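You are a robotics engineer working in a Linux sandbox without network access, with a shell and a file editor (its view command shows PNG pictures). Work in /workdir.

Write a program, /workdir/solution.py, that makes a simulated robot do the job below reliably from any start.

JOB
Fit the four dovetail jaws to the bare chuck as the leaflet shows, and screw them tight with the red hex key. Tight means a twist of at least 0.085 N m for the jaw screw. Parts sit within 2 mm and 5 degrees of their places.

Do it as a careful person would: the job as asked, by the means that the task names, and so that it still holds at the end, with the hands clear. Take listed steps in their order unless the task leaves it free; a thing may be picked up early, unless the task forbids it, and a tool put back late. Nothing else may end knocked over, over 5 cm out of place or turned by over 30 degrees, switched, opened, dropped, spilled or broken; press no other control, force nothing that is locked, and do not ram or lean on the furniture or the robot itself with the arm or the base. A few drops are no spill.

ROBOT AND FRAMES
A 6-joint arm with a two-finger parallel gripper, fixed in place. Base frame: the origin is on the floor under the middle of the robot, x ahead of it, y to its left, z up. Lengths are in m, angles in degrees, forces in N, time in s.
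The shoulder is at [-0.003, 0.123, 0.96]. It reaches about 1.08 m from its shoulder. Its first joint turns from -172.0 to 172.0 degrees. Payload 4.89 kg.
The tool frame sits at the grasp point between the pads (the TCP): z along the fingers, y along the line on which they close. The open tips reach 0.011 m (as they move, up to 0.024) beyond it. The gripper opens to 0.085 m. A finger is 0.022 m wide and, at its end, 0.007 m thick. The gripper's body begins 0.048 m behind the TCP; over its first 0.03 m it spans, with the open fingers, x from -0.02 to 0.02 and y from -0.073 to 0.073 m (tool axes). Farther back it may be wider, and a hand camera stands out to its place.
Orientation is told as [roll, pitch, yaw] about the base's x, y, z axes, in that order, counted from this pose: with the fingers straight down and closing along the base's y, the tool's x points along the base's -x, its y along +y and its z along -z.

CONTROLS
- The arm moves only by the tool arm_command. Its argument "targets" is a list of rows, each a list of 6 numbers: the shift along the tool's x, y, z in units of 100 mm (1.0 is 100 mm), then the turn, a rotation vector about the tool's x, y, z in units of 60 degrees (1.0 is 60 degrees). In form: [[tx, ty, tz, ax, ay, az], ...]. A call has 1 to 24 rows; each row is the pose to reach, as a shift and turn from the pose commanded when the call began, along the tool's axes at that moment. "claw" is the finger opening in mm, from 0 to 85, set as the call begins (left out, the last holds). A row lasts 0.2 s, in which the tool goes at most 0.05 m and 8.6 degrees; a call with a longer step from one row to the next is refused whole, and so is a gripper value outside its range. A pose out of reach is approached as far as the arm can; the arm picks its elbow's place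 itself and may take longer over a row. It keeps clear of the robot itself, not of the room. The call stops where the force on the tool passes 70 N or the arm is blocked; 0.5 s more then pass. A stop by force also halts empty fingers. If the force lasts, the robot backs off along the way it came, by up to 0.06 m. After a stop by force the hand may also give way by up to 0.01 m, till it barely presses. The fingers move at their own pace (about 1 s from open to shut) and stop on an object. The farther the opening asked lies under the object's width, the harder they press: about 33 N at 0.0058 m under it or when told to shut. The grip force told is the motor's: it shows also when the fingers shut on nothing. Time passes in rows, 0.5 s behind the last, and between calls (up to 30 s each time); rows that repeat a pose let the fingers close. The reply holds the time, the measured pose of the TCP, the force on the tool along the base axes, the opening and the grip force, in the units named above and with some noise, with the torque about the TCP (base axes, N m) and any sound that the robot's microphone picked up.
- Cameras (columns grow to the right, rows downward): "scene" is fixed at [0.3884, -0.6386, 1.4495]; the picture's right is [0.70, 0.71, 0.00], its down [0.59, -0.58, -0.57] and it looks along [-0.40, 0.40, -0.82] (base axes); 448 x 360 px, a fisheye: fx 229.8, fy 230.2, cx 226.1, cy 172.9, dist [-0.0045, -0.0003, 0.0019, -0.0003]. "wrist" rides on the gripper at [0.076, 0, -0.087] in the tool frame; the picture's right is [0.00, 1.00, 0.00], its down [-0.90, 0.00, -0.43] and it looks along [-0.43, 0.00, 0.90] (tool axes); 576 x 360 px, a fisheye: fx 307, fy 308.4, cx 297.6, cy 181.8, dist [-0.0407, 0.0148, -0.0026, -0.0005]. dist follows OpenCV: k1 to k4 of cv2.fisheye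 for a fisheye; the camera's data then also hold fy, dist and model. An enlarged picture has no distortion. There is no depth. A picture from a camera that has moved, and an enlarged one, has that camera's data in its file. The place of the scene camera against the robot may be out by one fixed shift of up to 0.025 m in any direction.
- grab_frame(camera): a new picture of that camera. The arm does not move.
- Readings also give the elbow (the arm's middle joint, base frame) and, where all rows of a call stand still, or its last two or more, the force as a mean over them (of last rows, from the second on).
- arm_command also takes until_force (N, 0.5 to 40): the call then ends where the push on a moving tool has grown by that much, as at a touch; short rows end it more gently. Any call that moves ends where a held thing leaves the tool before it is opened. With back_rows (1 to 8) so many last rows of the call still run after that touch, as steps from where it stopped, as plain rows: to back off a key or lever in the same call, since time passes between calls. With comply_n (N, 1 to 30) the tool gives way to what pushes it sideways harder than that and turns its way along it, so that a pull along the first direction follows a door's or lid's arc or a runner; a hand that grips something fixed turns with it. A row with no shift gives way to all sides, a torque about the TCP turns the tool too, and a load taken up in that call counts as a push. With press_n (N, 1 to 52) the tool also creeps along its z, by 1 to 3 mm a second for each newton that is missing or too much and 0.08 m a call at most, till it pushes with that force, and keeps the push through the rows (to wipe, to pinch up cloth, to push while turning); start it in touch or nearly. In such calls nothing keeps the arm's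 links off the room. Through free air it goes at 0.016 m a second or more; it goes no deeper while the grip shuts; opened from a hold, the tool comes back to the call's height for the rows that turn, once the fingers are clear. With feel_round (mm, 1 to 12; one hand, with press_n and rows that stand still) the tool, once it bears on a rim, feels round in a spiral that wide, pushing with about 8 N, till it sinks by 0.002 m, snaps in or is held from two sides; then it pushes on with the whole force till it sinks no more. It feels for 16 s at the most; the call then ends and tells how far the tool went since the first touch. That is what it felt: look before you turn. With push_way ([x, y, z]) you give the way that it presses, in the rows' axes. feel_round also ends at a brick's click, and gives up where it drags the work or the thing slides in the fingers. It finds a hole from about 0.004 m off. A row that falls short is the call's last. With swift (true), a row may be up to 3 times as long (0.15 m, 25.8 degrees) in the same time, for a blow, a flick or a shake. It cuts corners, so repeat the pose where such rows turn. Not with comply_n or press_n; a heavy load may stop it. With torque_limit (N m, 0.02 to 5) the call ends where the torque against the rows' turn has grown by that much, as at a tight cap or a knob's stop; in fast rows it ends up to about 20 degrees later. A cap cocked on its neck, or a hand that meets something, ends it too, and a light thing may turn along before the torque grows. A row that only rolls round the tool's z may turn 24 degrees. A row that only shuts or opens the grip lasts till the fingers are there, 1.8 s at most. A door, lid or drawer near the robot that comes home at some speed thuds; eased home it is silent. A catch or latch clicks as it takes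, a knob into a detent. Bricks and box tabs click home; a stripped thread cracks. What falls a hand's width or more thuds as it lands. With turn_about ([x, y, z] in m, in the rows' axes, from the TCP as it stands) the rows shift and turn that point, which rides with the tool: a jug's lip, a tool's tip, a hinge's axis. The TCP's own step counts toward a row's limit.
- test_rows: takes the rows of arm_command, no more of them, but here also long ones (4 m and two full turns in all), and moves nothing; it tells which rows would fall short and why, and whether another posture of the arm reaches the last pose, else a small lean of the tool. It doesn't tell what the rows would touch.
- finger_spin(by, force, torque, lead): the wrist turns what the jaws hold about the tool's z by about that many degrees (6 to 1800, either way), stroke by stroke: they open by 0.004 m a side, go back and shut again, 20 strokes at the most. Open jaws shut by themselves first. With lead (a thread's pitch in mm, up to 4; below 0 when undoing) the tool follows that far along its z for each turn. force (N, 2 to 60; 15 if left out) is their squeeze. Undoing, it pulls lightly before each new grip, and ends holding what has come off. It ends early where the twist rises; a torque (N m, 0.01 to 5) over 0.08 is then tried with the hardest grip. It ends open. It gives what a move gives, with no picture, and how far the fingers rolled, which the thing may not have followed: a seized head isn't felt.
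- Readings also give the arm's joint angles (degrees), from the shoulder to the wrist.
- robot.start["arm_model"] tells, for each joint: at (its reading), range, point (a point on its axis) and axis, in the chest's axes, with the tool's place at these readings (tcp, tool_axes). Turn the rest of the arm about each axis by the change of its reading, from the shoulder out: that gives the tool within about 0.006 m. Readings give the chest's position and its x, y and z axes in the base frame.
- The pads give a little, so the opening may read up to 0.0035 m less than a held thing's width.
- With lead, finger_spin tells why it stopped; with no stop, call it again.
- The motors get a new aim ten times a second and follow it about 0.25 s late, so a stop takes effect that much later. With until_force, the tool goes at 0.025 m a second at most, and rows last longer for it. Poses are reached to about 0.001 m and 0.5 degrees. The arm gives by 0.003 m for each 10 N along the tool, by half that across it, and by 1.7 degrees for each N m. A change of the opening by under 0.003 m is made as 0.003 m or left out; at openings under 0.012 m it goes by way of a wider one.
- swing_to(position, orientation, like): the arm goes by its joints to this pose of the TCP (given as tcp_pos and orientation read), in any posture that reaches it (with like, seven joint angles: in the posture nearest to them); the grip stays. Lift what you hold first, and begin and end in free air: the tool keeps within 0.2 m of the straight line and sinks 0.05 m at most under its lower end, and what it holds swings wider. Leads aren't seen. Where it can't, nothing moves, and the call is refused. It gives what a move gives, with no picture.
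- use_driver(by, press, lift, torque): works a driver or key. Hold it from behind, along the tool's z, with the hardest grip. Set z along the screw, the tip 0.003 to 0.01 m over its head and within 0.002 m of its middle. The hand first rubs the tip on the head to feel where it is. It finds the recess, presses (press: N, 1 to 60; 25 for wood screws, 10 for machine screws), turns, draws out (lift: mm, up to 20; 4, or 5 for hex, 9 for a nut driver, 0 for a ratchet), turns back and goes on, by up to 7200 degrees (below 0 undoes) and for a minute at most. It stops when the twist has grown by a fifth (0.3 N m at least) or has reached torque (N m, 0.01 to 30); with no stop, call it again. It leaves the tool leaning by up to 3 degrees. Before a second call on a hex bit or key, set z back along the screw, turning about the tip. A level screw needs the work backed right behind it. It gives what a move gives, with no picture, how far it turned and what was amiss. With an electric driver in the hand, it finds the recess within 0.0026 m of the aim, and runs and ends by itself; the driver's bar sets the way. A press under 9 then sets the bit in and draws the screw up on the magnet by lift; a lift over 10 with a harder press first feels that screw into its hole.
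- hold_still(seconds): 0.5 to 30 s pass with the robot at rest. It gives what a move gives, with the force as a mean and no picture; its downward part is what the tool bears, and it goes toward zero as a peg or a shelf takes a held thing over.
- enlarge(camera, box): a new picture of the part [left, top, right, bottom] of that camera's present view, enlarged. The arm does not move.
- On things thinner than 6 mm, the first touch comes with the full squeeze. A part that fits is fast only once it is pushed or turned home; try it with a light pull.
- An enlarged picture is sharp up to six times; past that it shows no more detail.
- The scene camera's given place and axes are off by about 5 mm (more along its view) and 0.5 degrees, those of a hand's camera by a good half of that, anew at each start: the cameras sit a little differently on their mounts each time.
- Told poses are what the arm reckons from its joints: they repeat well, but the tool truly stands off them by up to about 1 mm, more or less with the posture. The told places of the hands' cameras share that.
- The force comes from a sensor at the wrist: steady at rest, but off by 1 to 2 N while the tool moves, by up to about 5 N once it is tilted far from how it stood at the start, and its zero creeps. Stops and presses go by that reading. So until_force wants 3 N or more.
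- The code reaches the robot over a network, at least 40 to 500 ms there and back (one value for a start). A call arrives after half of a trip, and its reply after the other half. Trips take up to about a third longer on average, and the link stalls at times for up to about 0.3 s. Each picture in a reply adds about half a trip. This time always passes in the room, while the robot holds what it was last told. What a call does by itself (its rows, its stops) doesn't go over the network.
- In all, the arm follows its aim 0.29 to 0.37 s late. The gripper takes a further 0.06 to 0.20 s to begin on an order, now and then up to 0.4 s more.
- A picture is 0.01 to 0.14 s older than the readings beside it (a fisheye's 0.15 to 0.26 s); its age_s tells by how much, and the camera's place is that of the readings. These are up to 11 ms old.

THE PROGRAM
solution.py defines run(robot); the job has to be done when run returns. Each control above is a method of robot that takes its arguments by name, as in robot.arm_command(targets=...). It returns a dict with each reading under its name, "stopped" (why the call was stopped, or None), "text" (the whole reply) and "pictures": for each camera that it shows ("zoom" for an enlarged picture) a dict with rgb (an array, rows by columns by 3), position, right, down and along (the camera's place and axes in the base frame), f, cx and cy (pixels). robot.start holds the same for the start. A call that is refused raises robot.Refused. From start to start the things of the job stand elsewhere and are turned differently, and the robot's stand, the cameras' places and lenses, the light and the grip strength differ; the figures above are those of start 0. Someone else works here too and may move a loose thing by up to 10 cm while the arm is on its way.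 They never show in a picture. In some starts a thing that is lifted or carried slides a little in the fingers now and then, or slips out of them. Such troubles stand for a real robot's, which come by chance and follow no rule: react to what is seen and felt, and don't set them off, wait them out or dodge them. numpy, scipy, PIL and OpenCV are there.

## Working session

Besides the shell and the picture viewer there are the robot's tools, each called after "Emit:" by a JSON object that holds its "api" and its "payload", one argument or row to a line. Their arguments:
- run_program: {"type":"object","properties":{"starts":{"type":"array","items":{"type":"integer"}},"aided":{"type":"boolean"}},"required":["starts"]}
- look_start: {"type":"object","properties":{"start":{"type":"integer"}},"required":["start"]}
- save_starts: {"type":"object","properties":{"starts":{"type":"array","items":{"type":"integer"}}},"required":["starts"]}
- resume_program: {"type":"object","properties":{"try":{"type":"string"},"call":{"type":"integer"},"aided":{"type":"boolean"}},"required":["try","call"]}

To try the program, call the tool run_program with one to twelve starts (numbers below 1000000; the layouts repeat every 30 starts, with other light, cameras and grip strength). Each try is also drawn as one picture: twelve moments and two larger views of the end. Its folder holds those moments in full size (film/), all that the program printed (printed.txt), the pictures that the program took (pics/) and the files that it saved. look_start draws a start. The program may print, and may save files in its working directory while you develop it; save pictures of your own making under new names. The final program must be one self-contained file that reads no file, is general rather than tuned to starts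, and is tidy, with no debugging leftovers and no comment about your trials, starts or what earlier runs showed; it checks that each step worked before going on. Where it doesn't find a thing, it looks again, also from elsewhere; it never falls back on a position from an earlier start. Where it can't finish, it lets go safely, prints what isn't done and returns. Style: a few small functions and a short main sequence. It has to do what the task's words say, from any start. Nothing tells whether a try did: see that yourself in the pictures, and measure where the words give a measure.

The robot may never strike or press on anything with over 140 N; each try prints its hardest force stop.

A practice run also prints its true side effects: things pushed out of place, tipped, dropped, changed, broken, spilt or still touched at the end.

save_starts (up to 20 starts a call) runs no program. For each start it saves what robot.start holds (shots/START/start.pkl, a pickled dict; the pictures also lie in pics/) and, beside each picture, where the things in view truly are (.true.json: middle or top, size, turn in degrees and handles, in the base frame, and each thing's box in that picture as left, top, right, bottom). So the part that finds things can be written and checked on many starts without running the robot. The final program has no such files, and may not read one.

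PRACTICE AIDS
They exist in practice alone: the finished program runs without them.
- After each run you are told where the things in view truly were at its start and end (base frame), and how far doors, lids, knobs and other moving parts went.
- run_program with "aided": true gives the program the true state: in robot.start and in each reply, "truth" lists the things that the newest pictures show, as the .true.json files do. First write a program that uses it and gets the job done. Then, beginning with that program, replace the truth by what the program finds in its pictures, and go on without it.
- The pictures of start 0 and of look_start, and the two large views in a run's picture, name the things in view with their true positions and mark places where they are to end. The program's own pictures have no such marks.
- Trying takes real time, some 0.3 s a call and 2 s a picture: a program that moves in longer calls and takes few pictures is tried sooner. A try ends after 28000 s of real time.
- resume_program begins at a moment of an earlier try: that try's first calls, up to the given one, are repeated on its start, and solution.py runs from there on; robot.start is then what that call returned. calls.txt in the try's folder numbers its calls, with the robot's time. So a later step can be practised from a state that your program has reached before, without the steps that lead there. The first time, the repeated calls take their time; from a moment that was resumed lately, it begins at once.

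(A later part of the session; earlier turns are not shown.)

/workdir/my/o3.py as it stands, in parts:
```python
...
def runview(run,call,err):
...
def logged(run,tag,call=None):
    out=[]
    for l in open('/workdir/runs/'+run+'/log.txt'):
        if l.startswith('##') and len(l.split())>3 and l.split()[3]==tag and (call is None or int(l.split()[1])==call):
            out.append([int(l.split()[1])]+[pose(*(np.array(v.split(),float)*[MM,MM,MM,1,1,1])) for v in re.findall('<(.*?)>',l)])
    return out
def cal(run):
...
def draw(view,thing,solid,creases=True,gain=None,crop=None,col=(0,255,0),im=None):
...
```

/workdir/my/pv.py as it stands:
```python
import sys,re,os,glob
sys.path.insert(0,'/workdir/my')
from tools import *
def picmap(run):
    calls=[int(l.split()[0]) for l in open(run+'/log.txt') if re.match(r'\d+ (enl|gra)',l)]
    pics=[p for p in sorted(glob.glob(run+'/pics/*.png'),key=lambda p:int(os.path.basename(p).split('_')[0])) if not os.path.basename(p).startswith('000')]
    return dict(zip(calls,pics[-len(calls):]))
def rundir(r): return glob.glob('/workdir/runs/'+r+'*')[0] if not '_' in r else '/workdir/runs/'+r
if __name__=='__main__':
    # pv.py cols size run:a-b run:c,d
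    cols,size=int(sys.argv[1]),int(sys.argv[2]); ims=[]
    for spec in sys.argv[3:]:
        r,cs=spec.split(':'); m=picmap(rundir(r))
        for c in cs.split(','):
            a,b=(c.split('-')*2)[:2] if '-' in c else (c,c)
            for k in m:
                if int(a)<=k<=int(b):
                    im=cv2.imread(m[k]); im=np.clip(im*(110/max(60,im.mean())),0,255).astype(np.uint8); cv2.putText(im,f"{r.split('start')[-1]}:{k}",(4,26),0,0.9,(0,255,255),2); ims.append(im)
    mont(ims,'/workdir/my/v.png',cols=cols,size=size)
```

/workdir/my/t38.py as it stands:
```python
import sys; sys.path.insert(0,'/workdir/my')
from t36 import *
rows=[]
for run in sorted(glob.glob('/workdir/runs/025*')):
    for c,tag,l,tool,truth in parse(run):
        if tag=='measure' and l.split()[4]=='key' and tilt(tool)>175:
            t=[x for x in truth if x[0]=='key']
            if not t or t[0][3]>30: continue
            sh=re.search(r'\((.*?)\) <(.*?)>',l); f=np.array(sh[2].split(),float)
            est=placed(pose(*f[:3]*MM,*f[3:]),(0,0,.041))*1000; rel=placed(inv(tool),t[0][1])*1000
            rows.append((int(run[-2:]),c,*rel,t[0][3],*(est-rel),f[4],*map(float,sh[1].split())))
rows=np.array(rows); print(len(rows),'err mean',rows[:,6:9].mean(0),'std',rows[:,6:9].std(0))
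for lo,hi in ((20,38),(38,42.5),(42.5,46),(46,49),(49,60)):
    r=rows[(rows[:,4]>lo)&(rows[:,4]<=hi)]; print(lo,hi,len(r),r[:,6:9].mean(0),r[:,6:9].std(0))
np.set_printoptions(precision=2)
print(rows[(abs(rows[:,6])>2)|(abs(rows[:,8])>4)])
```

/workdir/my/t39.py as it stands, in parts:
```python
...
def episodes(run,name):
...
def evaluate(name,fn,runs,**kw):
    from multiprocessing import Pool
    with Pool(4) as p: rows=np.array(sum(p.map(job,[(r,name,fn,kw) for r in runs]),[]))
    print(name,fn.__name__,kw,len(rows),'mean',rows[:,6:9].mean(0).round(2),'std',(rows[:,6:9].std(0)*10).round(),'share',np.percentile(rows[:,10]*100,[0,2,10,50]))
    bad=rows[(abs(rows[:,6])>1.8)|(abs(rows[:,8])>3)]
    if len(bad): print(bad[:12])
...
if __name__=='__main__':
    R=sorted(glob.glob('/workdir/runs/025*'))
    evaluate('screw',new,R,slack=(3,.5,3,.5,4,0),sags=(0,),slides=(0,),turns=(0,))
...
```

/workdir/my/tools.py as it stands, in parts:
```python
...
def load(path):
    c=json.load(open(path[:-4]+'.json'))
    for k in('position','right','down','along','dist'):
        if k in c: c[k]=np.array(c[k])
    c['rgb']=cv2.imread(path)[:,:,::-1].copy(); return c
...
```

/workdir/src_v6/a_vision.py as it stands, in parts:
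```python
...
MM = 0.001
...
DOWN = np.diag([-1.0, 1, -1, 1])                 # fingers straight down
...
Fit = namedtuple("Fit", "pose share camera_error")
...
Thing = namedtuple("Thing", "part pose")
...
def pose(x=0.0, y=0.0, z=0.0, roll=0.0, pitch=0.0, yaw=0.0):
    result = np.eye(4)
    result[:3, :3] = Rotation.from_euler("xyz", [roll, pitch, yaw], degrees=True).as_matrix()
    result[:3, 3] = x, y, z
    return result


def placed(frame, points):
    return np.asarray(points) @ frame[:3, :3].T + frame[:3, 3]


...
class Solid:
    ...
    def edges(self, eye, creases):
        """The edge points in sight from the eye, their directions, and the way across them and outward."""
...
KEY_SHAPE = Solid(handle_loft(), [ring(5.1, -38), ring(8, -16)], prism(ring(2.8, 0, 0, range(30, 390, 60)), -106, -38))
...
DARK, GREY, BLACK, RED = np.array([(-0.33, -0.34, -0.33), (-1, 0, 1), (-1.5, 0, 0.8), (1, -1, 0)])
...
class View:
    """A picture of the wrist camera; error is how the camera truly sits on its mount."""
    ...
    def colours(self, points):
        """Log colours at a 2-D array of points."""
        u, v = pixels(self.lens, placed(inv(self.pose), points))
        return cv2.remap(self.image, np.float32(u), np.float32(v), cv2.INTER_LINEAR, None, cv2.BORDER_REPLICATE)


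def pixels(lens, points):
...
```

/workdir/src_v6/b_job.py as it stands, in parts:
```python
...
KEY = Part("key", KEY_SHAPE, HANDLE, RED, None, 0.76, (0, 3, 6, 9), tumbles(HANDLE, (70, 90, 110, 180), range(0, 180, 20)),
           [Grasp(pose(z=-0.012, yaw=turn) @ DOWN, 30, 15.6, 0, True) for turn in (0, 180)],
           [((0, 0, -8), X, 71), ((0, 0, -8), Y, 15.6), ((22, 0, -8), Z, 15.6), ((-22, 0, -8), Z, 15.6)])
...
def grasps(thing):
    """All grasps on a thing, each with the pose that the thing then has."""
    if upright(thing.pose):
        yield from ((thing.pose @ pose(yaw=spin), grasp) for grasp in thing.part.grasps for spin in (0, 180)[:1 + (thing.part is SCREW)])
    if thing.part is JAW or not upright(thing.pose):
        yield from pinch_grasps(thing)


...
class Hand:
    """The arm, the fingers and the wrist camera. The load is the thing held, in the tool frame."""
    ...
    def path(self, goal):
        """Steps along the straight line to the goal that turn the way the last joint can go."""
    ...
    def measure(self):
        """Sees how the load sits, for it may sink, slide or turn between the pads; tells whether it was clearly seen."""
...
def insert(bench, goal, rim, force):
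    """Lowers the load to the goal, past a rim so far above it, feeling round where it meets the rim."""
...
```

View /workdir/my/v.png

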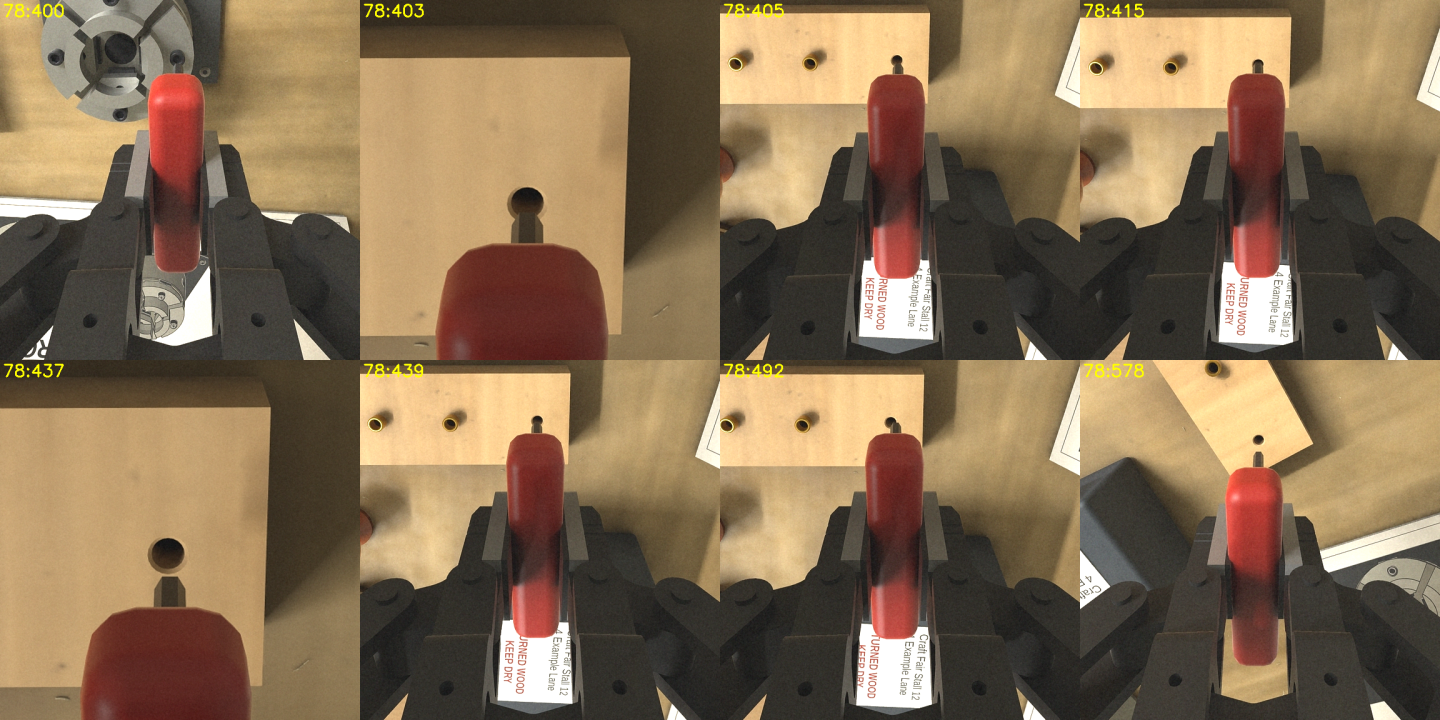

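```bash
cd /workdir; cat my/t36.py; cat my/t39.py; cat my/o3.py; sed -i "s#runs/025\*'#runs/'+sys.argv[1]+'*'#; s#(abs(rows\[:,6\])>2)#(abs(rows[:,6])>1.5)#" my/t38.py; python3 my/t38.py 026
```

```text
import sys,re,glob; sys.path.insert(0,'/workdir/src')
from a_vision import *
np.set_printoptions(suppress=True,precision=1,linewidth=200)
def parse(run):
    tool=None; truth=[]
    for l in open(run+'/log.txt'):
        k=re.match(r'(\d+) .* p(\[.*?\]) o(\[.*?\]) .* w([\d.]+) g',l)
        if k: tool=pose(*eval(k[2]),*eval(k[3]))@DOWN; w=float(k[4])*1000
        elif re.match(r'\d+ (enl|gra)',l):
            truth=[(n,np.array(eval(p)),float(y),float(t)) for n,p,y,t in re.findall(r'(\w+) (\[[^]]*\]) y([\d.-]+) t([\d.-]+)',l)]
        elif l.startswith('##'):
            yield int(l.split()[1]),l.split()[3],l,tool,truth
if __name__=='__main__':
  part=sys.argv[1]; n=0; allr=[]
  for run in sorted(glob.glob('/workdir/runs/019*')+glob.glob('/workdir/runs/02[015]*')):
    for c,tag,l,tool,truth in parse(run):
        if tag=='measure' and l.split()[4]==part and tilt(tool)>175:
            t=[x for x in truth if x[0]==part]
            if not t: continue
            t=min(t,key=lambda x:norm(x[1]-tool[:3,3]))
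            if t[3]>30 or norm(t[1]-tool[:3,3])>.06: continue
            rel=placed(inv(tool),t[1])*1000
            sh=re.search(r'\((.*?)\) <(.*?)>',l); f=np.array(sh[2].split(),float); s=np.array(sh[1].split(),float); n+=1
            nominal={'screw':28,'key':41}[part]
            odd=abs(rel[2]-nominal)>1.6 or abs(abs(rel[0])-5*(part=='screw'))>1.8 or t[3]>3
            allr.append(s[0])
            if odd or norm(f[:3])>2.5 or s[0]!=s[1]: print(run[-11:],c,'true',rel,'tilt',t[3],'shares',s,'fit',f)
  print(n,np.percentile(np.array(allr)*100,[1,5,25,50,75]))
import sys,pickle; sys.path.insert(0,'/workdir/my')
from t36 import parse
from o3 import runview,cal
import glob,re
exec(open('/workdir/src/a_vision.py').read()+open('/workdir/src/b_job.py').read()); dbg=lambda *a:None
np.set_printoptions(suppress=True,precision=1,linewidth=200)
def episodes(run,name):
    eps=[]; part={'key':KEY,'screw':SCREW,'jaw':JAW}[name]; cur=None
    for c,tag,l,tool,truth in parse(run):
        if tag=='plan':
            cur=[] if l.split()[4]==name and abs(float(l.split()[-1]))<1 else None
            if cur is not None: eps.append(cur)
        if tag=='measure' and l.split()[4]==name and cur is not None:
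            t=[x for x in truth if x[0]==name]
            t=min(t,key=lambda x:norm(x[1]-tool[:3,3])) if t else None
            rel=placed(inv(tool),t[1])*1000 if t is not None and norm(t[1]-tool[:3,3])<.08 else None
            cur.append((c,rel,t[3] if t is not None else None))
    return [e for e in eps if e]
def job(a):
    run,name,fn,kw=a; part={'key':KEY,'screw':SCREW}[name]; r=run.split('/')[-1]; err=cal(r)[1]; out=[]
    for ep in episodes(run,name):
        grasp=part.grasps[0]
        if name=='screw':
            if ep[0][1] is None: continue
            grasp=min(part.grasps,key=lambda g:abs(placed(inv(g.pose),part.solid.middle)[0]*1000-ep[0][1][0]))
        held=inv(grasp.pose)
        for c,rel,tl in ep:
            view=runview(r,c,err); fit=fn(view,view.tool,part,held,**kw)
            if fit.share>0.6: held=inv(view.tool)@fit.pose
            if rel is not None:
                e=placed(held,part.solid.middle)*1000-rel
                out.append((int(r[:3]),int(r.split('start')[1]),c,*rel,*e,tilt(DOWN@held),fit.share))
    return out
def evaluate(name,fn,runs,**kw):
    from multiprocessing import Pool
    with Pool(4) as p: rows=np.array(sum(p.map(job,[(r,name,fn,kw) for r in runs]),[]))
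    print(name,fn.__name__,kw,len(rows),'mean',rows[:,6:9].mean(0).round(2),'std',(rows[:,6:9].std(0)*10).round(),'share',np.percentile(rows[:,10]*100,[0,2,10,50]))
    bad=rows[(abs(rows[:,6])>1.8)|(abs(rows[:,8])>3)]
    if len(bad): print(bad[:12])
def new(view,tool,part,held,slack=(3,.5,3,.5,4,0),pen=0.02,sags=(0,4,8),slides=(0,-4,4),turns=(0,-5,5),enough=0.8):
    pads,before=tool@pose(z=0.015),tool@held; fits=[]
    for sag,slide,turn in itertools.product(sags,slides,turns):
        if not fits or fits[0].share<enough:
            guess=raised(pads@pose(slide*MM,pitch=turn)@inv(pads)@before,-sag*MM)
            fits.append(refine([view],part.solid,guess,slack,axes=tool,colour=part.outline))
    def sideways(fit): return norm((placed(fit.pose,part.solid.corners)-placed(before,part.solid.corners))[:,:2],axis=1).max()/MM
    return max(fits,key=lambda fit:fit.share-pen*sideways(fit))
if __name__=='__main__':
    R=sorted(glob.glob('/workdir/runs/025*'))
    evaluate('screw',new,R,slack=(3,.5,3,.5,4,0),sags=(0,),slides=(0,),turns=(0,))
    evaluate('screw',new,R,slack=(.5,.5,2,.5,1,0),sags=(0,),slides=(0,),turns=(0,))
    evaluate('screw',new,R,slack=(.3,.3,1,.3,.7,0),sags=(0,),slides=(0,),turns=(0,))
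    evaluate('key',new,R,pen=0.03)
    evaluate('key',new,R,pen=0.03,slack=(1,.5,4,.5,1.5,0))
import sys; sys.path.insert(0,'/workdir/my'); sys.path.insert(0,'/workdir/src')
from show import D,mont,load,pickle,glob
from a_vision import *
import a_vision
from pv import picmap
import re,time,os
np.set_printoptions(suppress=True,precision=2,linewidth=200)
def six(t): return np.r_[t[:3,3]*1000,Rotation.from_matrix(t[:3,:3]).as_euler('xyz',degrees=True)]
_c={}
def runview(run,call,err):
    run='/workdir/runs/'+run
    if run not in _c:
        rows=[]
        for l in open(run+'/log.txt'):
            k=re.match(r'(\d+) .* p(\[.*?\]) o(\[.*?\]) .* w([\d.]+) g',l)
            if k: rows.append((int(k[1]),pose(*eval(k[2]),*eval(k[3]))@DOWN,float(k[4])*1000))
        _c[run]=(picmap(run),rows)
    m,rows=_c[run]; _,tool,w=[r for r in rows if r[0]<call][-1]
    return View(load(m[call]),tool,w,err)
def logged(run,tag,call=None):
    out=[]
    for l in open('/workdir/runs/'+run+'/log.txt'):
        if l.startswith('##') and len(l.split())>3 and l.split()[3]==tag and (call is None or int(l.split()[1])==call):
            out.append([int(l.split()[1])]+[pose(*(np.array(v.split(),float)*[MM,MM,MM,1,1,1])) for v in re.findall('<(.*?)>',l)])
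    return out
def cal(run):
    c,ch,err=logged(run,'calibrate')[0][:3]
    if int(run[:3])>17: return ch,err
    f=f'/workdir/runs/{run}/cal.pkl'
    if not os.path.exists(f):
        C=[int(l.split()[0]) for l in open('/workdir/runs/'+run+'/log.txt') if re.match(r'\d+ (enl|gra)',l)]
        r=refine([runview(run,k,np.eye(4)) for k in C if k<=c][-5:],SLIDES,ch,(5,5,0,0,0,3,3,3,4,.4,.4,.4),(9,6,4,2.5,1.5,1,.8))
        print('cal',run,r.share,six(inv(ch)@r.pose),six(r.camera_error))
        pickle.dump((r.pose,r.camera_error),open(f,'wb'))
    return pickle.load(open(f,'rb'))
def draw(view,thing,solid,creases=True,gain=None,crop=None,col=(0,255,0),im=None):
    if im is None:
        rgb=view.lens['rgb']; im=np.clip(rgb[:,:,::-1]*(gain or 115/max(60,rgb.mean())),0,255).astype(np.uint8).copy()
    P=placed(thing,solid.edges(placed(inv(thing),view.pose[:3,3]),creases)[0]); ok=view.unhidden(P)
    u,v=pixels(view.lens,placed(inv(view.pose),P))
    for a,b,o in zip(u,v,ok): cv2.circle(im,(int(a*16),int(b*16)),14,col if o else (0,0,255),-1,cv2.LINE_AA,4)
    if crop:
        h=int(max(np.ptp(u),np.ptp(v))*crop); a,b=int((u.max()+u.min())/2),int((v.max()+v.min())/2)
        im=im[max(0,b-h):b+h,max(0,a-h):a+h]
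    return im
151 err mean [-0.4 -0.1  0.5] std [1.1 0.6 0.9]
20 38 6 [-1.7 -1.   1.7] [0.9 0.3 0.5]
38 42.5 59 [-0.  -0.3  0.4] [0.5 0.6 0.8]
42.5 46 13 [-0.   0.1  0.2] [0.3 0.4 0.3]
46 49 11 [-0.3  0.3  0.5] [1.2 0.3 0.8]
49 60 62 [-0.6  0.1  0.5] [1.4 0.4 1. ]
[[ 70.   377.     4.49   0.69  36.91   2.    -1.64  -1.26   0.8    3.7    0.9    0.92]
 [ 70.   400.     2.25   1.38  41.28   4.    -1.87  -1.14   0.51   0.4    0.92   0.91]
 [ 70.   517.     4.27   0.69  37.49   6.    -2.66  -0.9    2.46   2.8    0.93   0.95]
 [ 70.   523.     5.2    0.38  37.48   3.    -2.96  -0.78   1.84   3.7    0.94   0.94]
 [ 78.   367.     1.19  -0.28  52.3    0.    -2.58   0.02   1.26  -2.5    0.88   0.91]
 [ 78.   378.     0.64  -1.    48.8    1.    -2.19   0.74   1.56  -2.3    0.82   0.82]
 [ 78.   389.     1.4   -0.48  48.7    1.    -3.1   -0.05   1.97  -2.1    0.79   0.83]
 [ 78.   400.     0.91  -0.79  51.8    1.    -3.04   0.45   1.55  -2.7    0.85   0.9 ]
 [ 78.   405.     1.01   0.11  50.9    4.    -3.31  -0.35   2.25  -2.8    0.92   0.92]
 [ 78.   415.     0.84  -0.29  51.61   4.    -3.38  -0.02   1.43  -3.     0.91   0.91]
 [ 78.   425.     0.13  -0.11  51.88   4.    -2.88  -0.1    1.66  -3.     0.88   0.88]
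 [ 78.   439.     0.36  -0.58  51.9    4.    -3.2    0.37   1.84  -3.     0.88   0.88]
 [ 78.   449.     0.88  -0.33  51.54   4.    -4.21   0.12   2.49  -3.4    0.85   0.9 ]
 [ 78.   459.     0.73  -0.1   52.04   4.    -4.06  -0.18   1.89  -3.4    0.92   0.92]
 [ 78.   472.     0.67  -0.18  51.54   4.    -4.1   -0.01   2.58  -3.4    0.9    0.91]
 [ 78.   482.     0.56   0.05  51.74   5.    -3.79  -0.23   2.19  -3.4    0.87   0.87]
 [ 78.   492.     0.01  -0.67  51.19   4.    -3.52   0.49   2.74  -3.5    0.85   0.87]]
```

```bash
cd /workdir; cat > my/t45.py <<'E'
import sys; sys.path.insert(0,'/workdir/my')
from o3 import *
ims=[]
for a in sys.argv[1:]:
    r,cs=a.split(':'); err=cal(r)[1]
    for c in map(int,cs.split(',')):
        v=runview(r,c,err); f=logged(r,'measure',c)[0][1]
        place=v.tool@f@inv(pose(z=-0.012)@DOWN)
        k=3; v2=runview(r,c,err); L=dict(v.lens); L['rgb']=cv2.resize(L['rgb'],None,fx=k,fy=k,interpolation=cv2.INTER_CUBIC)
        for n in ('f','fy'):
            if n in L: L[n]*=k
        for n in ('cx','cy'): L[n]=(L[n]+.5)*k-.5
        v2=View(L,v.tool,v.opening,err); im=draw(v2,place,KEY_SHAPE,gain=1.5)
        u,w=pixels(L,placed(inv(v2.pose),placed(v.tool,(0,0,.094)))); u,w=int(u),int(w)
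        im=im[max(0,w-110):w+190,u-130:u+130].copy(); cv2.putText(im,f'{r[-2:]}:{c}',(2,14),0,.5,(0,255,255),1); ims.append(cv2.resize(im,(260,300)))
        print(v.lens['rgb'].shape,v.lens['f'])
while len(ims)%6: ims.append(ims[0]*0)
cv2.imwrite('/workdir/my/v.png',np.vstack([np.hstack(ims[i:i+6]) for i in range(0,len(ims),6)]))
E
python3 my/t45.py 026_start78:289,300,322,334,345,367,400,405,439,472,581,603 026_start70:308,338,371,377,400,517 | sort | uniq -c; grep "measure key" runs/026_start78/log.txt | awk '{print $2}' | tr '\n' ' '
```

```text
      1 (576, 576, 3) 545.2
      1 (576, 576, 3) 547.7
286 289 300 311 323 334 345 356 367 378 389 400 405 415 425 439 449 459 472 482 492 548 554 578 581 592 604 615 626 638 649 660 675 Traceback (most recent call last):
  File "/workdir/my/t45.py", line 7, in <module>
    v=runview(r,c,err); f=logged(r,'measure',c)[0][1]
  File "/workdir/my/o3.py", line 19, in runview
    return View(load(m[call]),tool,w,err)
                     ~^^^^^^
KeyError: 322
```

```bash
cd /workdir; python3 my/t45.py 026_start78:289,300,323,334,345,367,400,405,439,472,581,604 026_start70:308,338,371,377,400,517 | sort | uniq -c
```

```text
      1 (576, 576, 3) 535.4
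      2 (576, 576, 3) 540.1
      1 (576, 576, 3) 542.6
      3 (576, 576, 3) 545.2
      2 (576, 576, 3) 547.7
      1 (576, 576, 3) 565.4
      1 (576, 576, 3) 590.0
      1 (576, 576, 3) 594.1
      1 (576, 576, 3) 598.0
      1 (576, 576, 3) 601.0
      1 (576, 576, 3) 605.6
      1 (576, 576, 3) 607.9
      2 (576, 576, 3) 608.7
```

View /workdir/my/v.png

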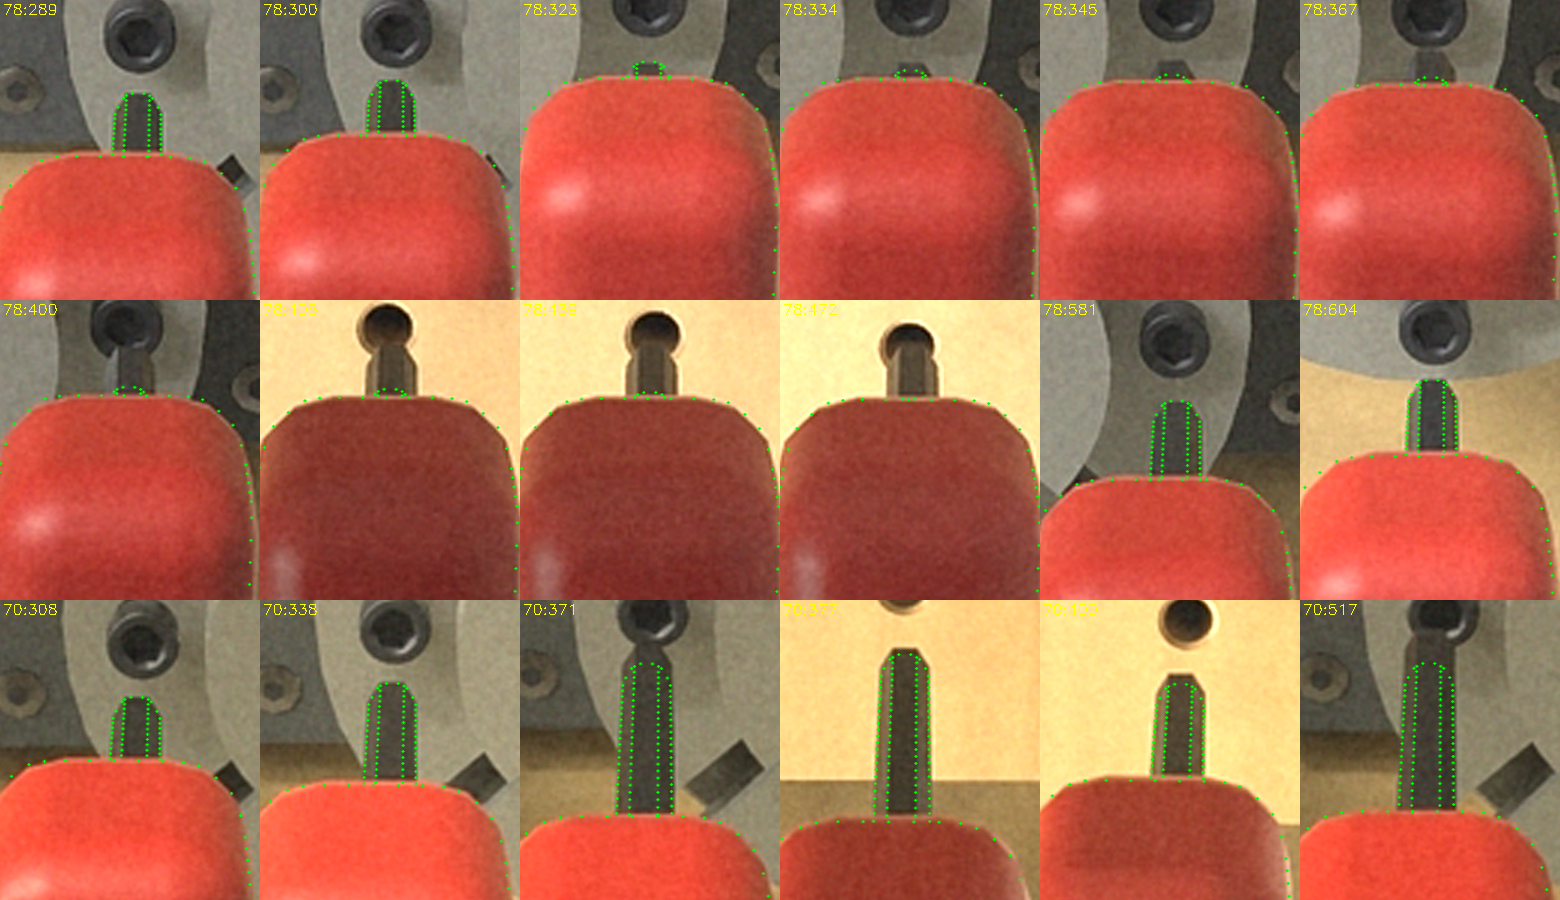

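```bash
cd /workdir; cat > my/t46.py <<'E'
import sys; sys.path.insert(0,'/workdir/my')
from t39 import *
def swing(view,key,pivot=(0,0,-.008),off=.5,cap=.2,thr=.08,span=6,pen=.02):
    def swung(p): return key@pose(*pivot)@pose(pitch=p)@inv(pose(*pivot))
    def evidence(p):
        place=swung(p)
        points,_,normals=KEY_SHAPE.edges(placed(inv(place),view.pose[:3,3]),False)
        blade=points[:,2]<-0.04
        if not blade.any(): return -pen*abs(p)
        inside,outside=view.colours(placed(place,[points[blade]+side*off*MM*normals[blade] for side in (-1,1)]))
        return np.sum(np.clip((inside-outside)@DARK,0,cap)-thr)-pen*abs(p)
    return swung(max(np.arange(-span,span,.1),key=evidence))
def old(view,tool,part,held):
    h=Hand.__new__(Hand); h.pose=tool; h.load=Thing(part,held); h.grasp=part.grasps[0]; h.look_at=lambda t:view
    ok=h.measure(); return Fit(tool@h.load.pose,float(ok),None)
def nw(view,tool,part,held,**kw):
    f=old(view,tool,part,held); return Fit(swing(view,f.pose,**kw),f.share,None)
def nw2(view,tool,part,held,**kw):
    f=nw(view,tool,part,held,**kw); return nw(view,tool,part,inv(tool)@f.pose,**kw)
if __name__=='__main__':
    R=sorted(glob.glob('/workdir/runs/026*'))
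    evaluate('key',old,R); evaluate('key',nw,R); evaluate('key',nw,R,pivot=(.05,0,.022))
E
nproc; time python3 my/t46.py
```

```text
2
key old {} 151 mean [-0.4 -0.   0.5] std [9. 6. 7.] share [100. 100. 100. 100.]
[[ 26.   70.  400.    2.2   1.4  41.3  -2.4  -1.2   1.    0.9   1. ]
 [ 26.   70.  432.    3.7   1.1  37.3  -2.4  -1.4   2.3   2.8   1. ]
 [ 26.   70.  517.    4.3   0.7  37.5  -2.7  -0.9   2.6   2.9   1. ]
 [ 26.   70.  523.    5.2   0.4  37.5  -2.9  -0.7   1.7   3.7   1. ]
 [ 26.   74.  493.    3.7   0.   52.8  -2.   -0.    1.    1.3   1. ]
 [ 26.   78.  367.    1.2  -0.3  52.3  -2.5   0.    0.9   2.5   1. ]
 [ 26.   78.  378.    0.6  -1.   48.8  -2.1   0.8   1.5   2.2   1. ]
 [ 26.   78.  389.    1.4  -0.5  48.7  -2.7   0.2   1.4   1.9   1. ]
 [ 26.   78.  400.    0.9  -0.8  51.8  -2.3   0.6   1.4   1.8   1. ]
 [ 26.   78.  405.    1.    0.1  50.9  -2.4  -0.3   1.9   1.8   1. ]
 [ 26.   78.  415.    0.8  -0.3  51.6  -2.1   0.1   1.    1.6   1. ]
 [ 26.   78.  449.    0.9  -0.3  51.5  -2.3   0.2   1.6   1.5   1. ]]
key nw {} 151 mean [ 1.  -0.   0.6] std [17.  6. 12.] share [100. 100. 100. 100.]
[[ 26.   63.  364.   -0.2  -0.6  46.9   5.    0.3  -0.9   5.2   1. ]
 [ 26.   63.  375.   -0.4  -0.2  51.3   5.5  -0.1  -1.3   4.8   1. ]
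 [ 26.   68.  446.   -0.2   0.8  44.1   4.4  -0.6  -0.2   4.8   1. ]
 [ 26.   68.  457.    0.3   0.   43.8   4.3   0.2   1.6   5.1   1. ]
 [ 26.   69.  403.    0.3  -0.4  52.3   3.9   0.3  -1.5   4.6   1. ]
 [ 26.   70.  517.    4.3   0.7  37.5   2.2  -0.8   1.3   8.2   1. ]
 [ 26.   74.  336.   -0.4   0.3  47.6   3.8  -0.3  -0.4   3.9   1. ]
 [ 26.   74.  347.    0.9  -0.2  46.1   2.9   0.5   4.3   5.3   1. ]
 [ 26.   74.  358.    0.4   0.4  49.1   3.8  -0.3   2.5   5.4   1. ]
 [ 26.   74.  370.   -0.4  -0.6  52.5   6.    0.9   1.9   7.    1. ]
 [ 26.   74.  381.    0.6  -0.1  52.9   4.9   0.5   2.4   6.8   1. ]
 [ 26.   74.  392.    0.2  -0.1  52.7   6.1   0.3   1.4   7.4   1. ]]
key nw {'pivot': (0.05, 0, 0.022)} 151 mean [ 1.7 -0.  -0.1] std [26.  6. 28.] share [  0.   0. 100. 100.]
[[ 26.   63.  364.   -0.2  -0.6  46.9   7.7   0.3  -6.    5.    1. ]
 [ 26.   63.  375.   -0.4  -0.2  51.3   7.8  -0.1 -10.4   5.    0. ]
 [ 26.   63.  387.   -0.8  -1.   51.    8.3   0.7 -10.1   5.    0. ]
 [ 26.   63.  395.   -0.1  -0.5  52.3   7.6   0.2 -11.4   5.    0. ]
 [ 26.   63.  407.   -0.9  -0.3  51.7   8.4   0.  -10.8   5.    0. ]
 [ 26.   63.  418.   -1.3  -0.3  51.8   8.8   0.  -10.9   5.    0. ]
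 [ 26.   63.  429.   -0.4  -0.3  51.3   7.8   0.  -10.4   5.    0. ]
 [ 26.   63.  441.   -0.8  -0.2  51.4   7.1  -0.2  -4.3   5.    1. ]
 [ 26.   63.  452.   -0.4  -0.3  51.4   6.3  -0.2  -2.1   4.9   1. ]
 [ 26.   63.  463.   -0.7  -0.1  51.6  -1.1  -0.2   4.6   0.5   1. ]
 [ 26.   68.  446.   -0.2   0.8  44.1   6.   -0.6  -3.9   4.1   1. ]
 [ 26.   69.  403.    0.3  -0.4  52.3   5.2   0.3  -4.3   4.4   1. ]]
real	2m59.349s
user	5m35.751s
sys	0m0.654s
```

```bash
cd /workdir; cat > my/t47.py <<'E'
import sys; sys.path.insert(0,'/workdir/my')
from t46 import *
R=sorted(glob.glob('/workdir/runs/026*'))
evaluate('key',nw,R,span=2.5,cap=.15,thr=.1); evaluate('key',nw,R,span=2.5,cap=.15,thr=.1,pivot=(.05,0,.022)); evaluate('key',nw,R,span=2,cap=.2,thr=.1)
E
time python3 my/t47.py
```

```text
key nw {'span': 2.5, 'cap': 0.15, 'thr': 0.1} 151 mean [ 0.1 -0.   0.4] std [7. 6. 8.] share [100. 100. 100. 100.]
[[ 26.   78.  378.    0.6  -1.   48.8  -1.5   0.8   4.1   0.6   1. ]
 [ 26.   78.  389.    1.4  -0.5  48.7  -2.8   0.1   1.1   2.1   1. ]
 [ 26.   78.  400.    0.9  -0.8  51.8  -3.2   0.5   0.9   3.3   1. ]
 [ 26.   78.  405.    1.    0.1  50.9  -1.9  -0.3   2.7   0.6   1. ]
 [ 26.   78.  449.    0.9  -0.3  51.5  -0.7   0.3   3.2   0.6   1. ]]
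key nw {'span': 2.5, 'cap': 0.15, 'thr': 0.1, 'pivot': (0.05, 0, 0.022)} 151 mean [ 0.3 -0.   0.2] std [ 9.  6. 10.] share [100. 100. 100. 100.]
[[ 26.   68.  412.   -0.3   0.2  40.8  -0.7   0.    3.1   0.7   1. ]
 [ 26.   78.  378.    0.6  -1.   48.8  -1.6   0.8   4.2   0.6   1. ]
 [ 26.   78.  389.    1.4  -0.5  48.7  -5.3   0.1   3.1   3.6   1. ]
 [ 26.   78.  400.    0.9  -0.8  51.8  -4.1   0.5   2.1   3.5   1. ]
 [ 26.   78.  439.    0.4  -0.6  51.9   3.1   0.5  -0.8   2.8   1. ]
 [ 26.   78.  449.    0.9  -0.3  51.5  -1.6   0.3   5.1   0.6   1. ]
 [ 26.   78.  459.    0.7  -0.1  52.   -3.3   0.1   5.4   0.9   1. ]]
key nw {'span': 2, 'cap': 0.2, 'thr': 0.1} 151 mean [ 0.2 -0.   0.4] std [6. 6. 8.] share [100. 100. 100. 100.]
[[ 26.   78.  378.    0.6  -1.   48.8  -1.1   0.8   4.    0.2   1. ]
 [ 26.   78.  389.    1.4  -0.5  48.7  -1.9   0.2   0.8   1.2   1. ]
 [ 26.   78.  400.    0.9  -0.8  51.8  -2.2   0.6   0.5   2.3   1. ]
 [ 26.   78.  439.    0.4  -0.6  51.9   2.2   0.5   0.6   2.7   1. ]]
real	2m0.453s
user	3m41.691s
sys	0m0.539s
```

```bash
cd /workdir; cat > my/t48.py <<'E'
import sys; sys.path.insert(0,'/workdir/my')
from t46 import *
from o3 import draw
def tile(r,c,place):
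    err=cal(r)[1]; v=runview(r,c,err); k=2; L=dict(v.lens); L['rgb']=cv2.resize(L['rgb'],None,fx=k,fy=k,interpolation=cv2.INTER_CUBIC)
    for n in ('f','fy'):
        if n in L: L[n]*=k
    for n in ('cx','cy'): L[n]=(L[n]+.5)*k-.5
    v2=View(L,v.tool,v.opening,err); im=draw(v2,place,KEY_SHAPE,gain=1.6,creases=False)
    u,w=pixels(L,placed(inv(v2.pose),placed(v.tool,(0,0,.094)))); u,w=int(u),int(w)
    im=im[max(0,w-90):w+80,u-55:u+55].copy(); im=cv2.resize(im,(110,170)); cv2.putText(im,f'{r[-2:]}:{c}',(2,165),0,.4,(0,255,255),1); return im
def go(r):
    ims=[]
    for ep in episodes('/workdir/runs/'+r,'key'):
        held=inv(KEY.grasps[0].pose)
        for c,rel,tl in ep:
            v=runview(r,c,cal(r)[1]); f=(old if sys.argv[1]=='cur' else lambda *a:nw(*a,span=2,cap=.2,thr=.1))(v,v.tool,KEY,held); held=inv(v.tool)@f.pose; ims.append(tile(r,c,f.pose))
    return ims
if __name__=='__main__':
    from multiprocessing import Pool
    with Pool(2) as p: ims=sum(p.map(go,sys.argv[2:]),[])
    while len(ims)%14: ims.append(ims[0]*0)
    cv2.imwrite('/workdir/my/v.png',np.vstack([np.hstack(ims[i:i+14]) for i in range(0,len(ims),14)]))
E
time python3 my/t48.py new 026_start78 026_start70 026_start63 026_start74
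```

```text
real	0m29.616s
user	0m45.878s
sys	0m1.293s
```

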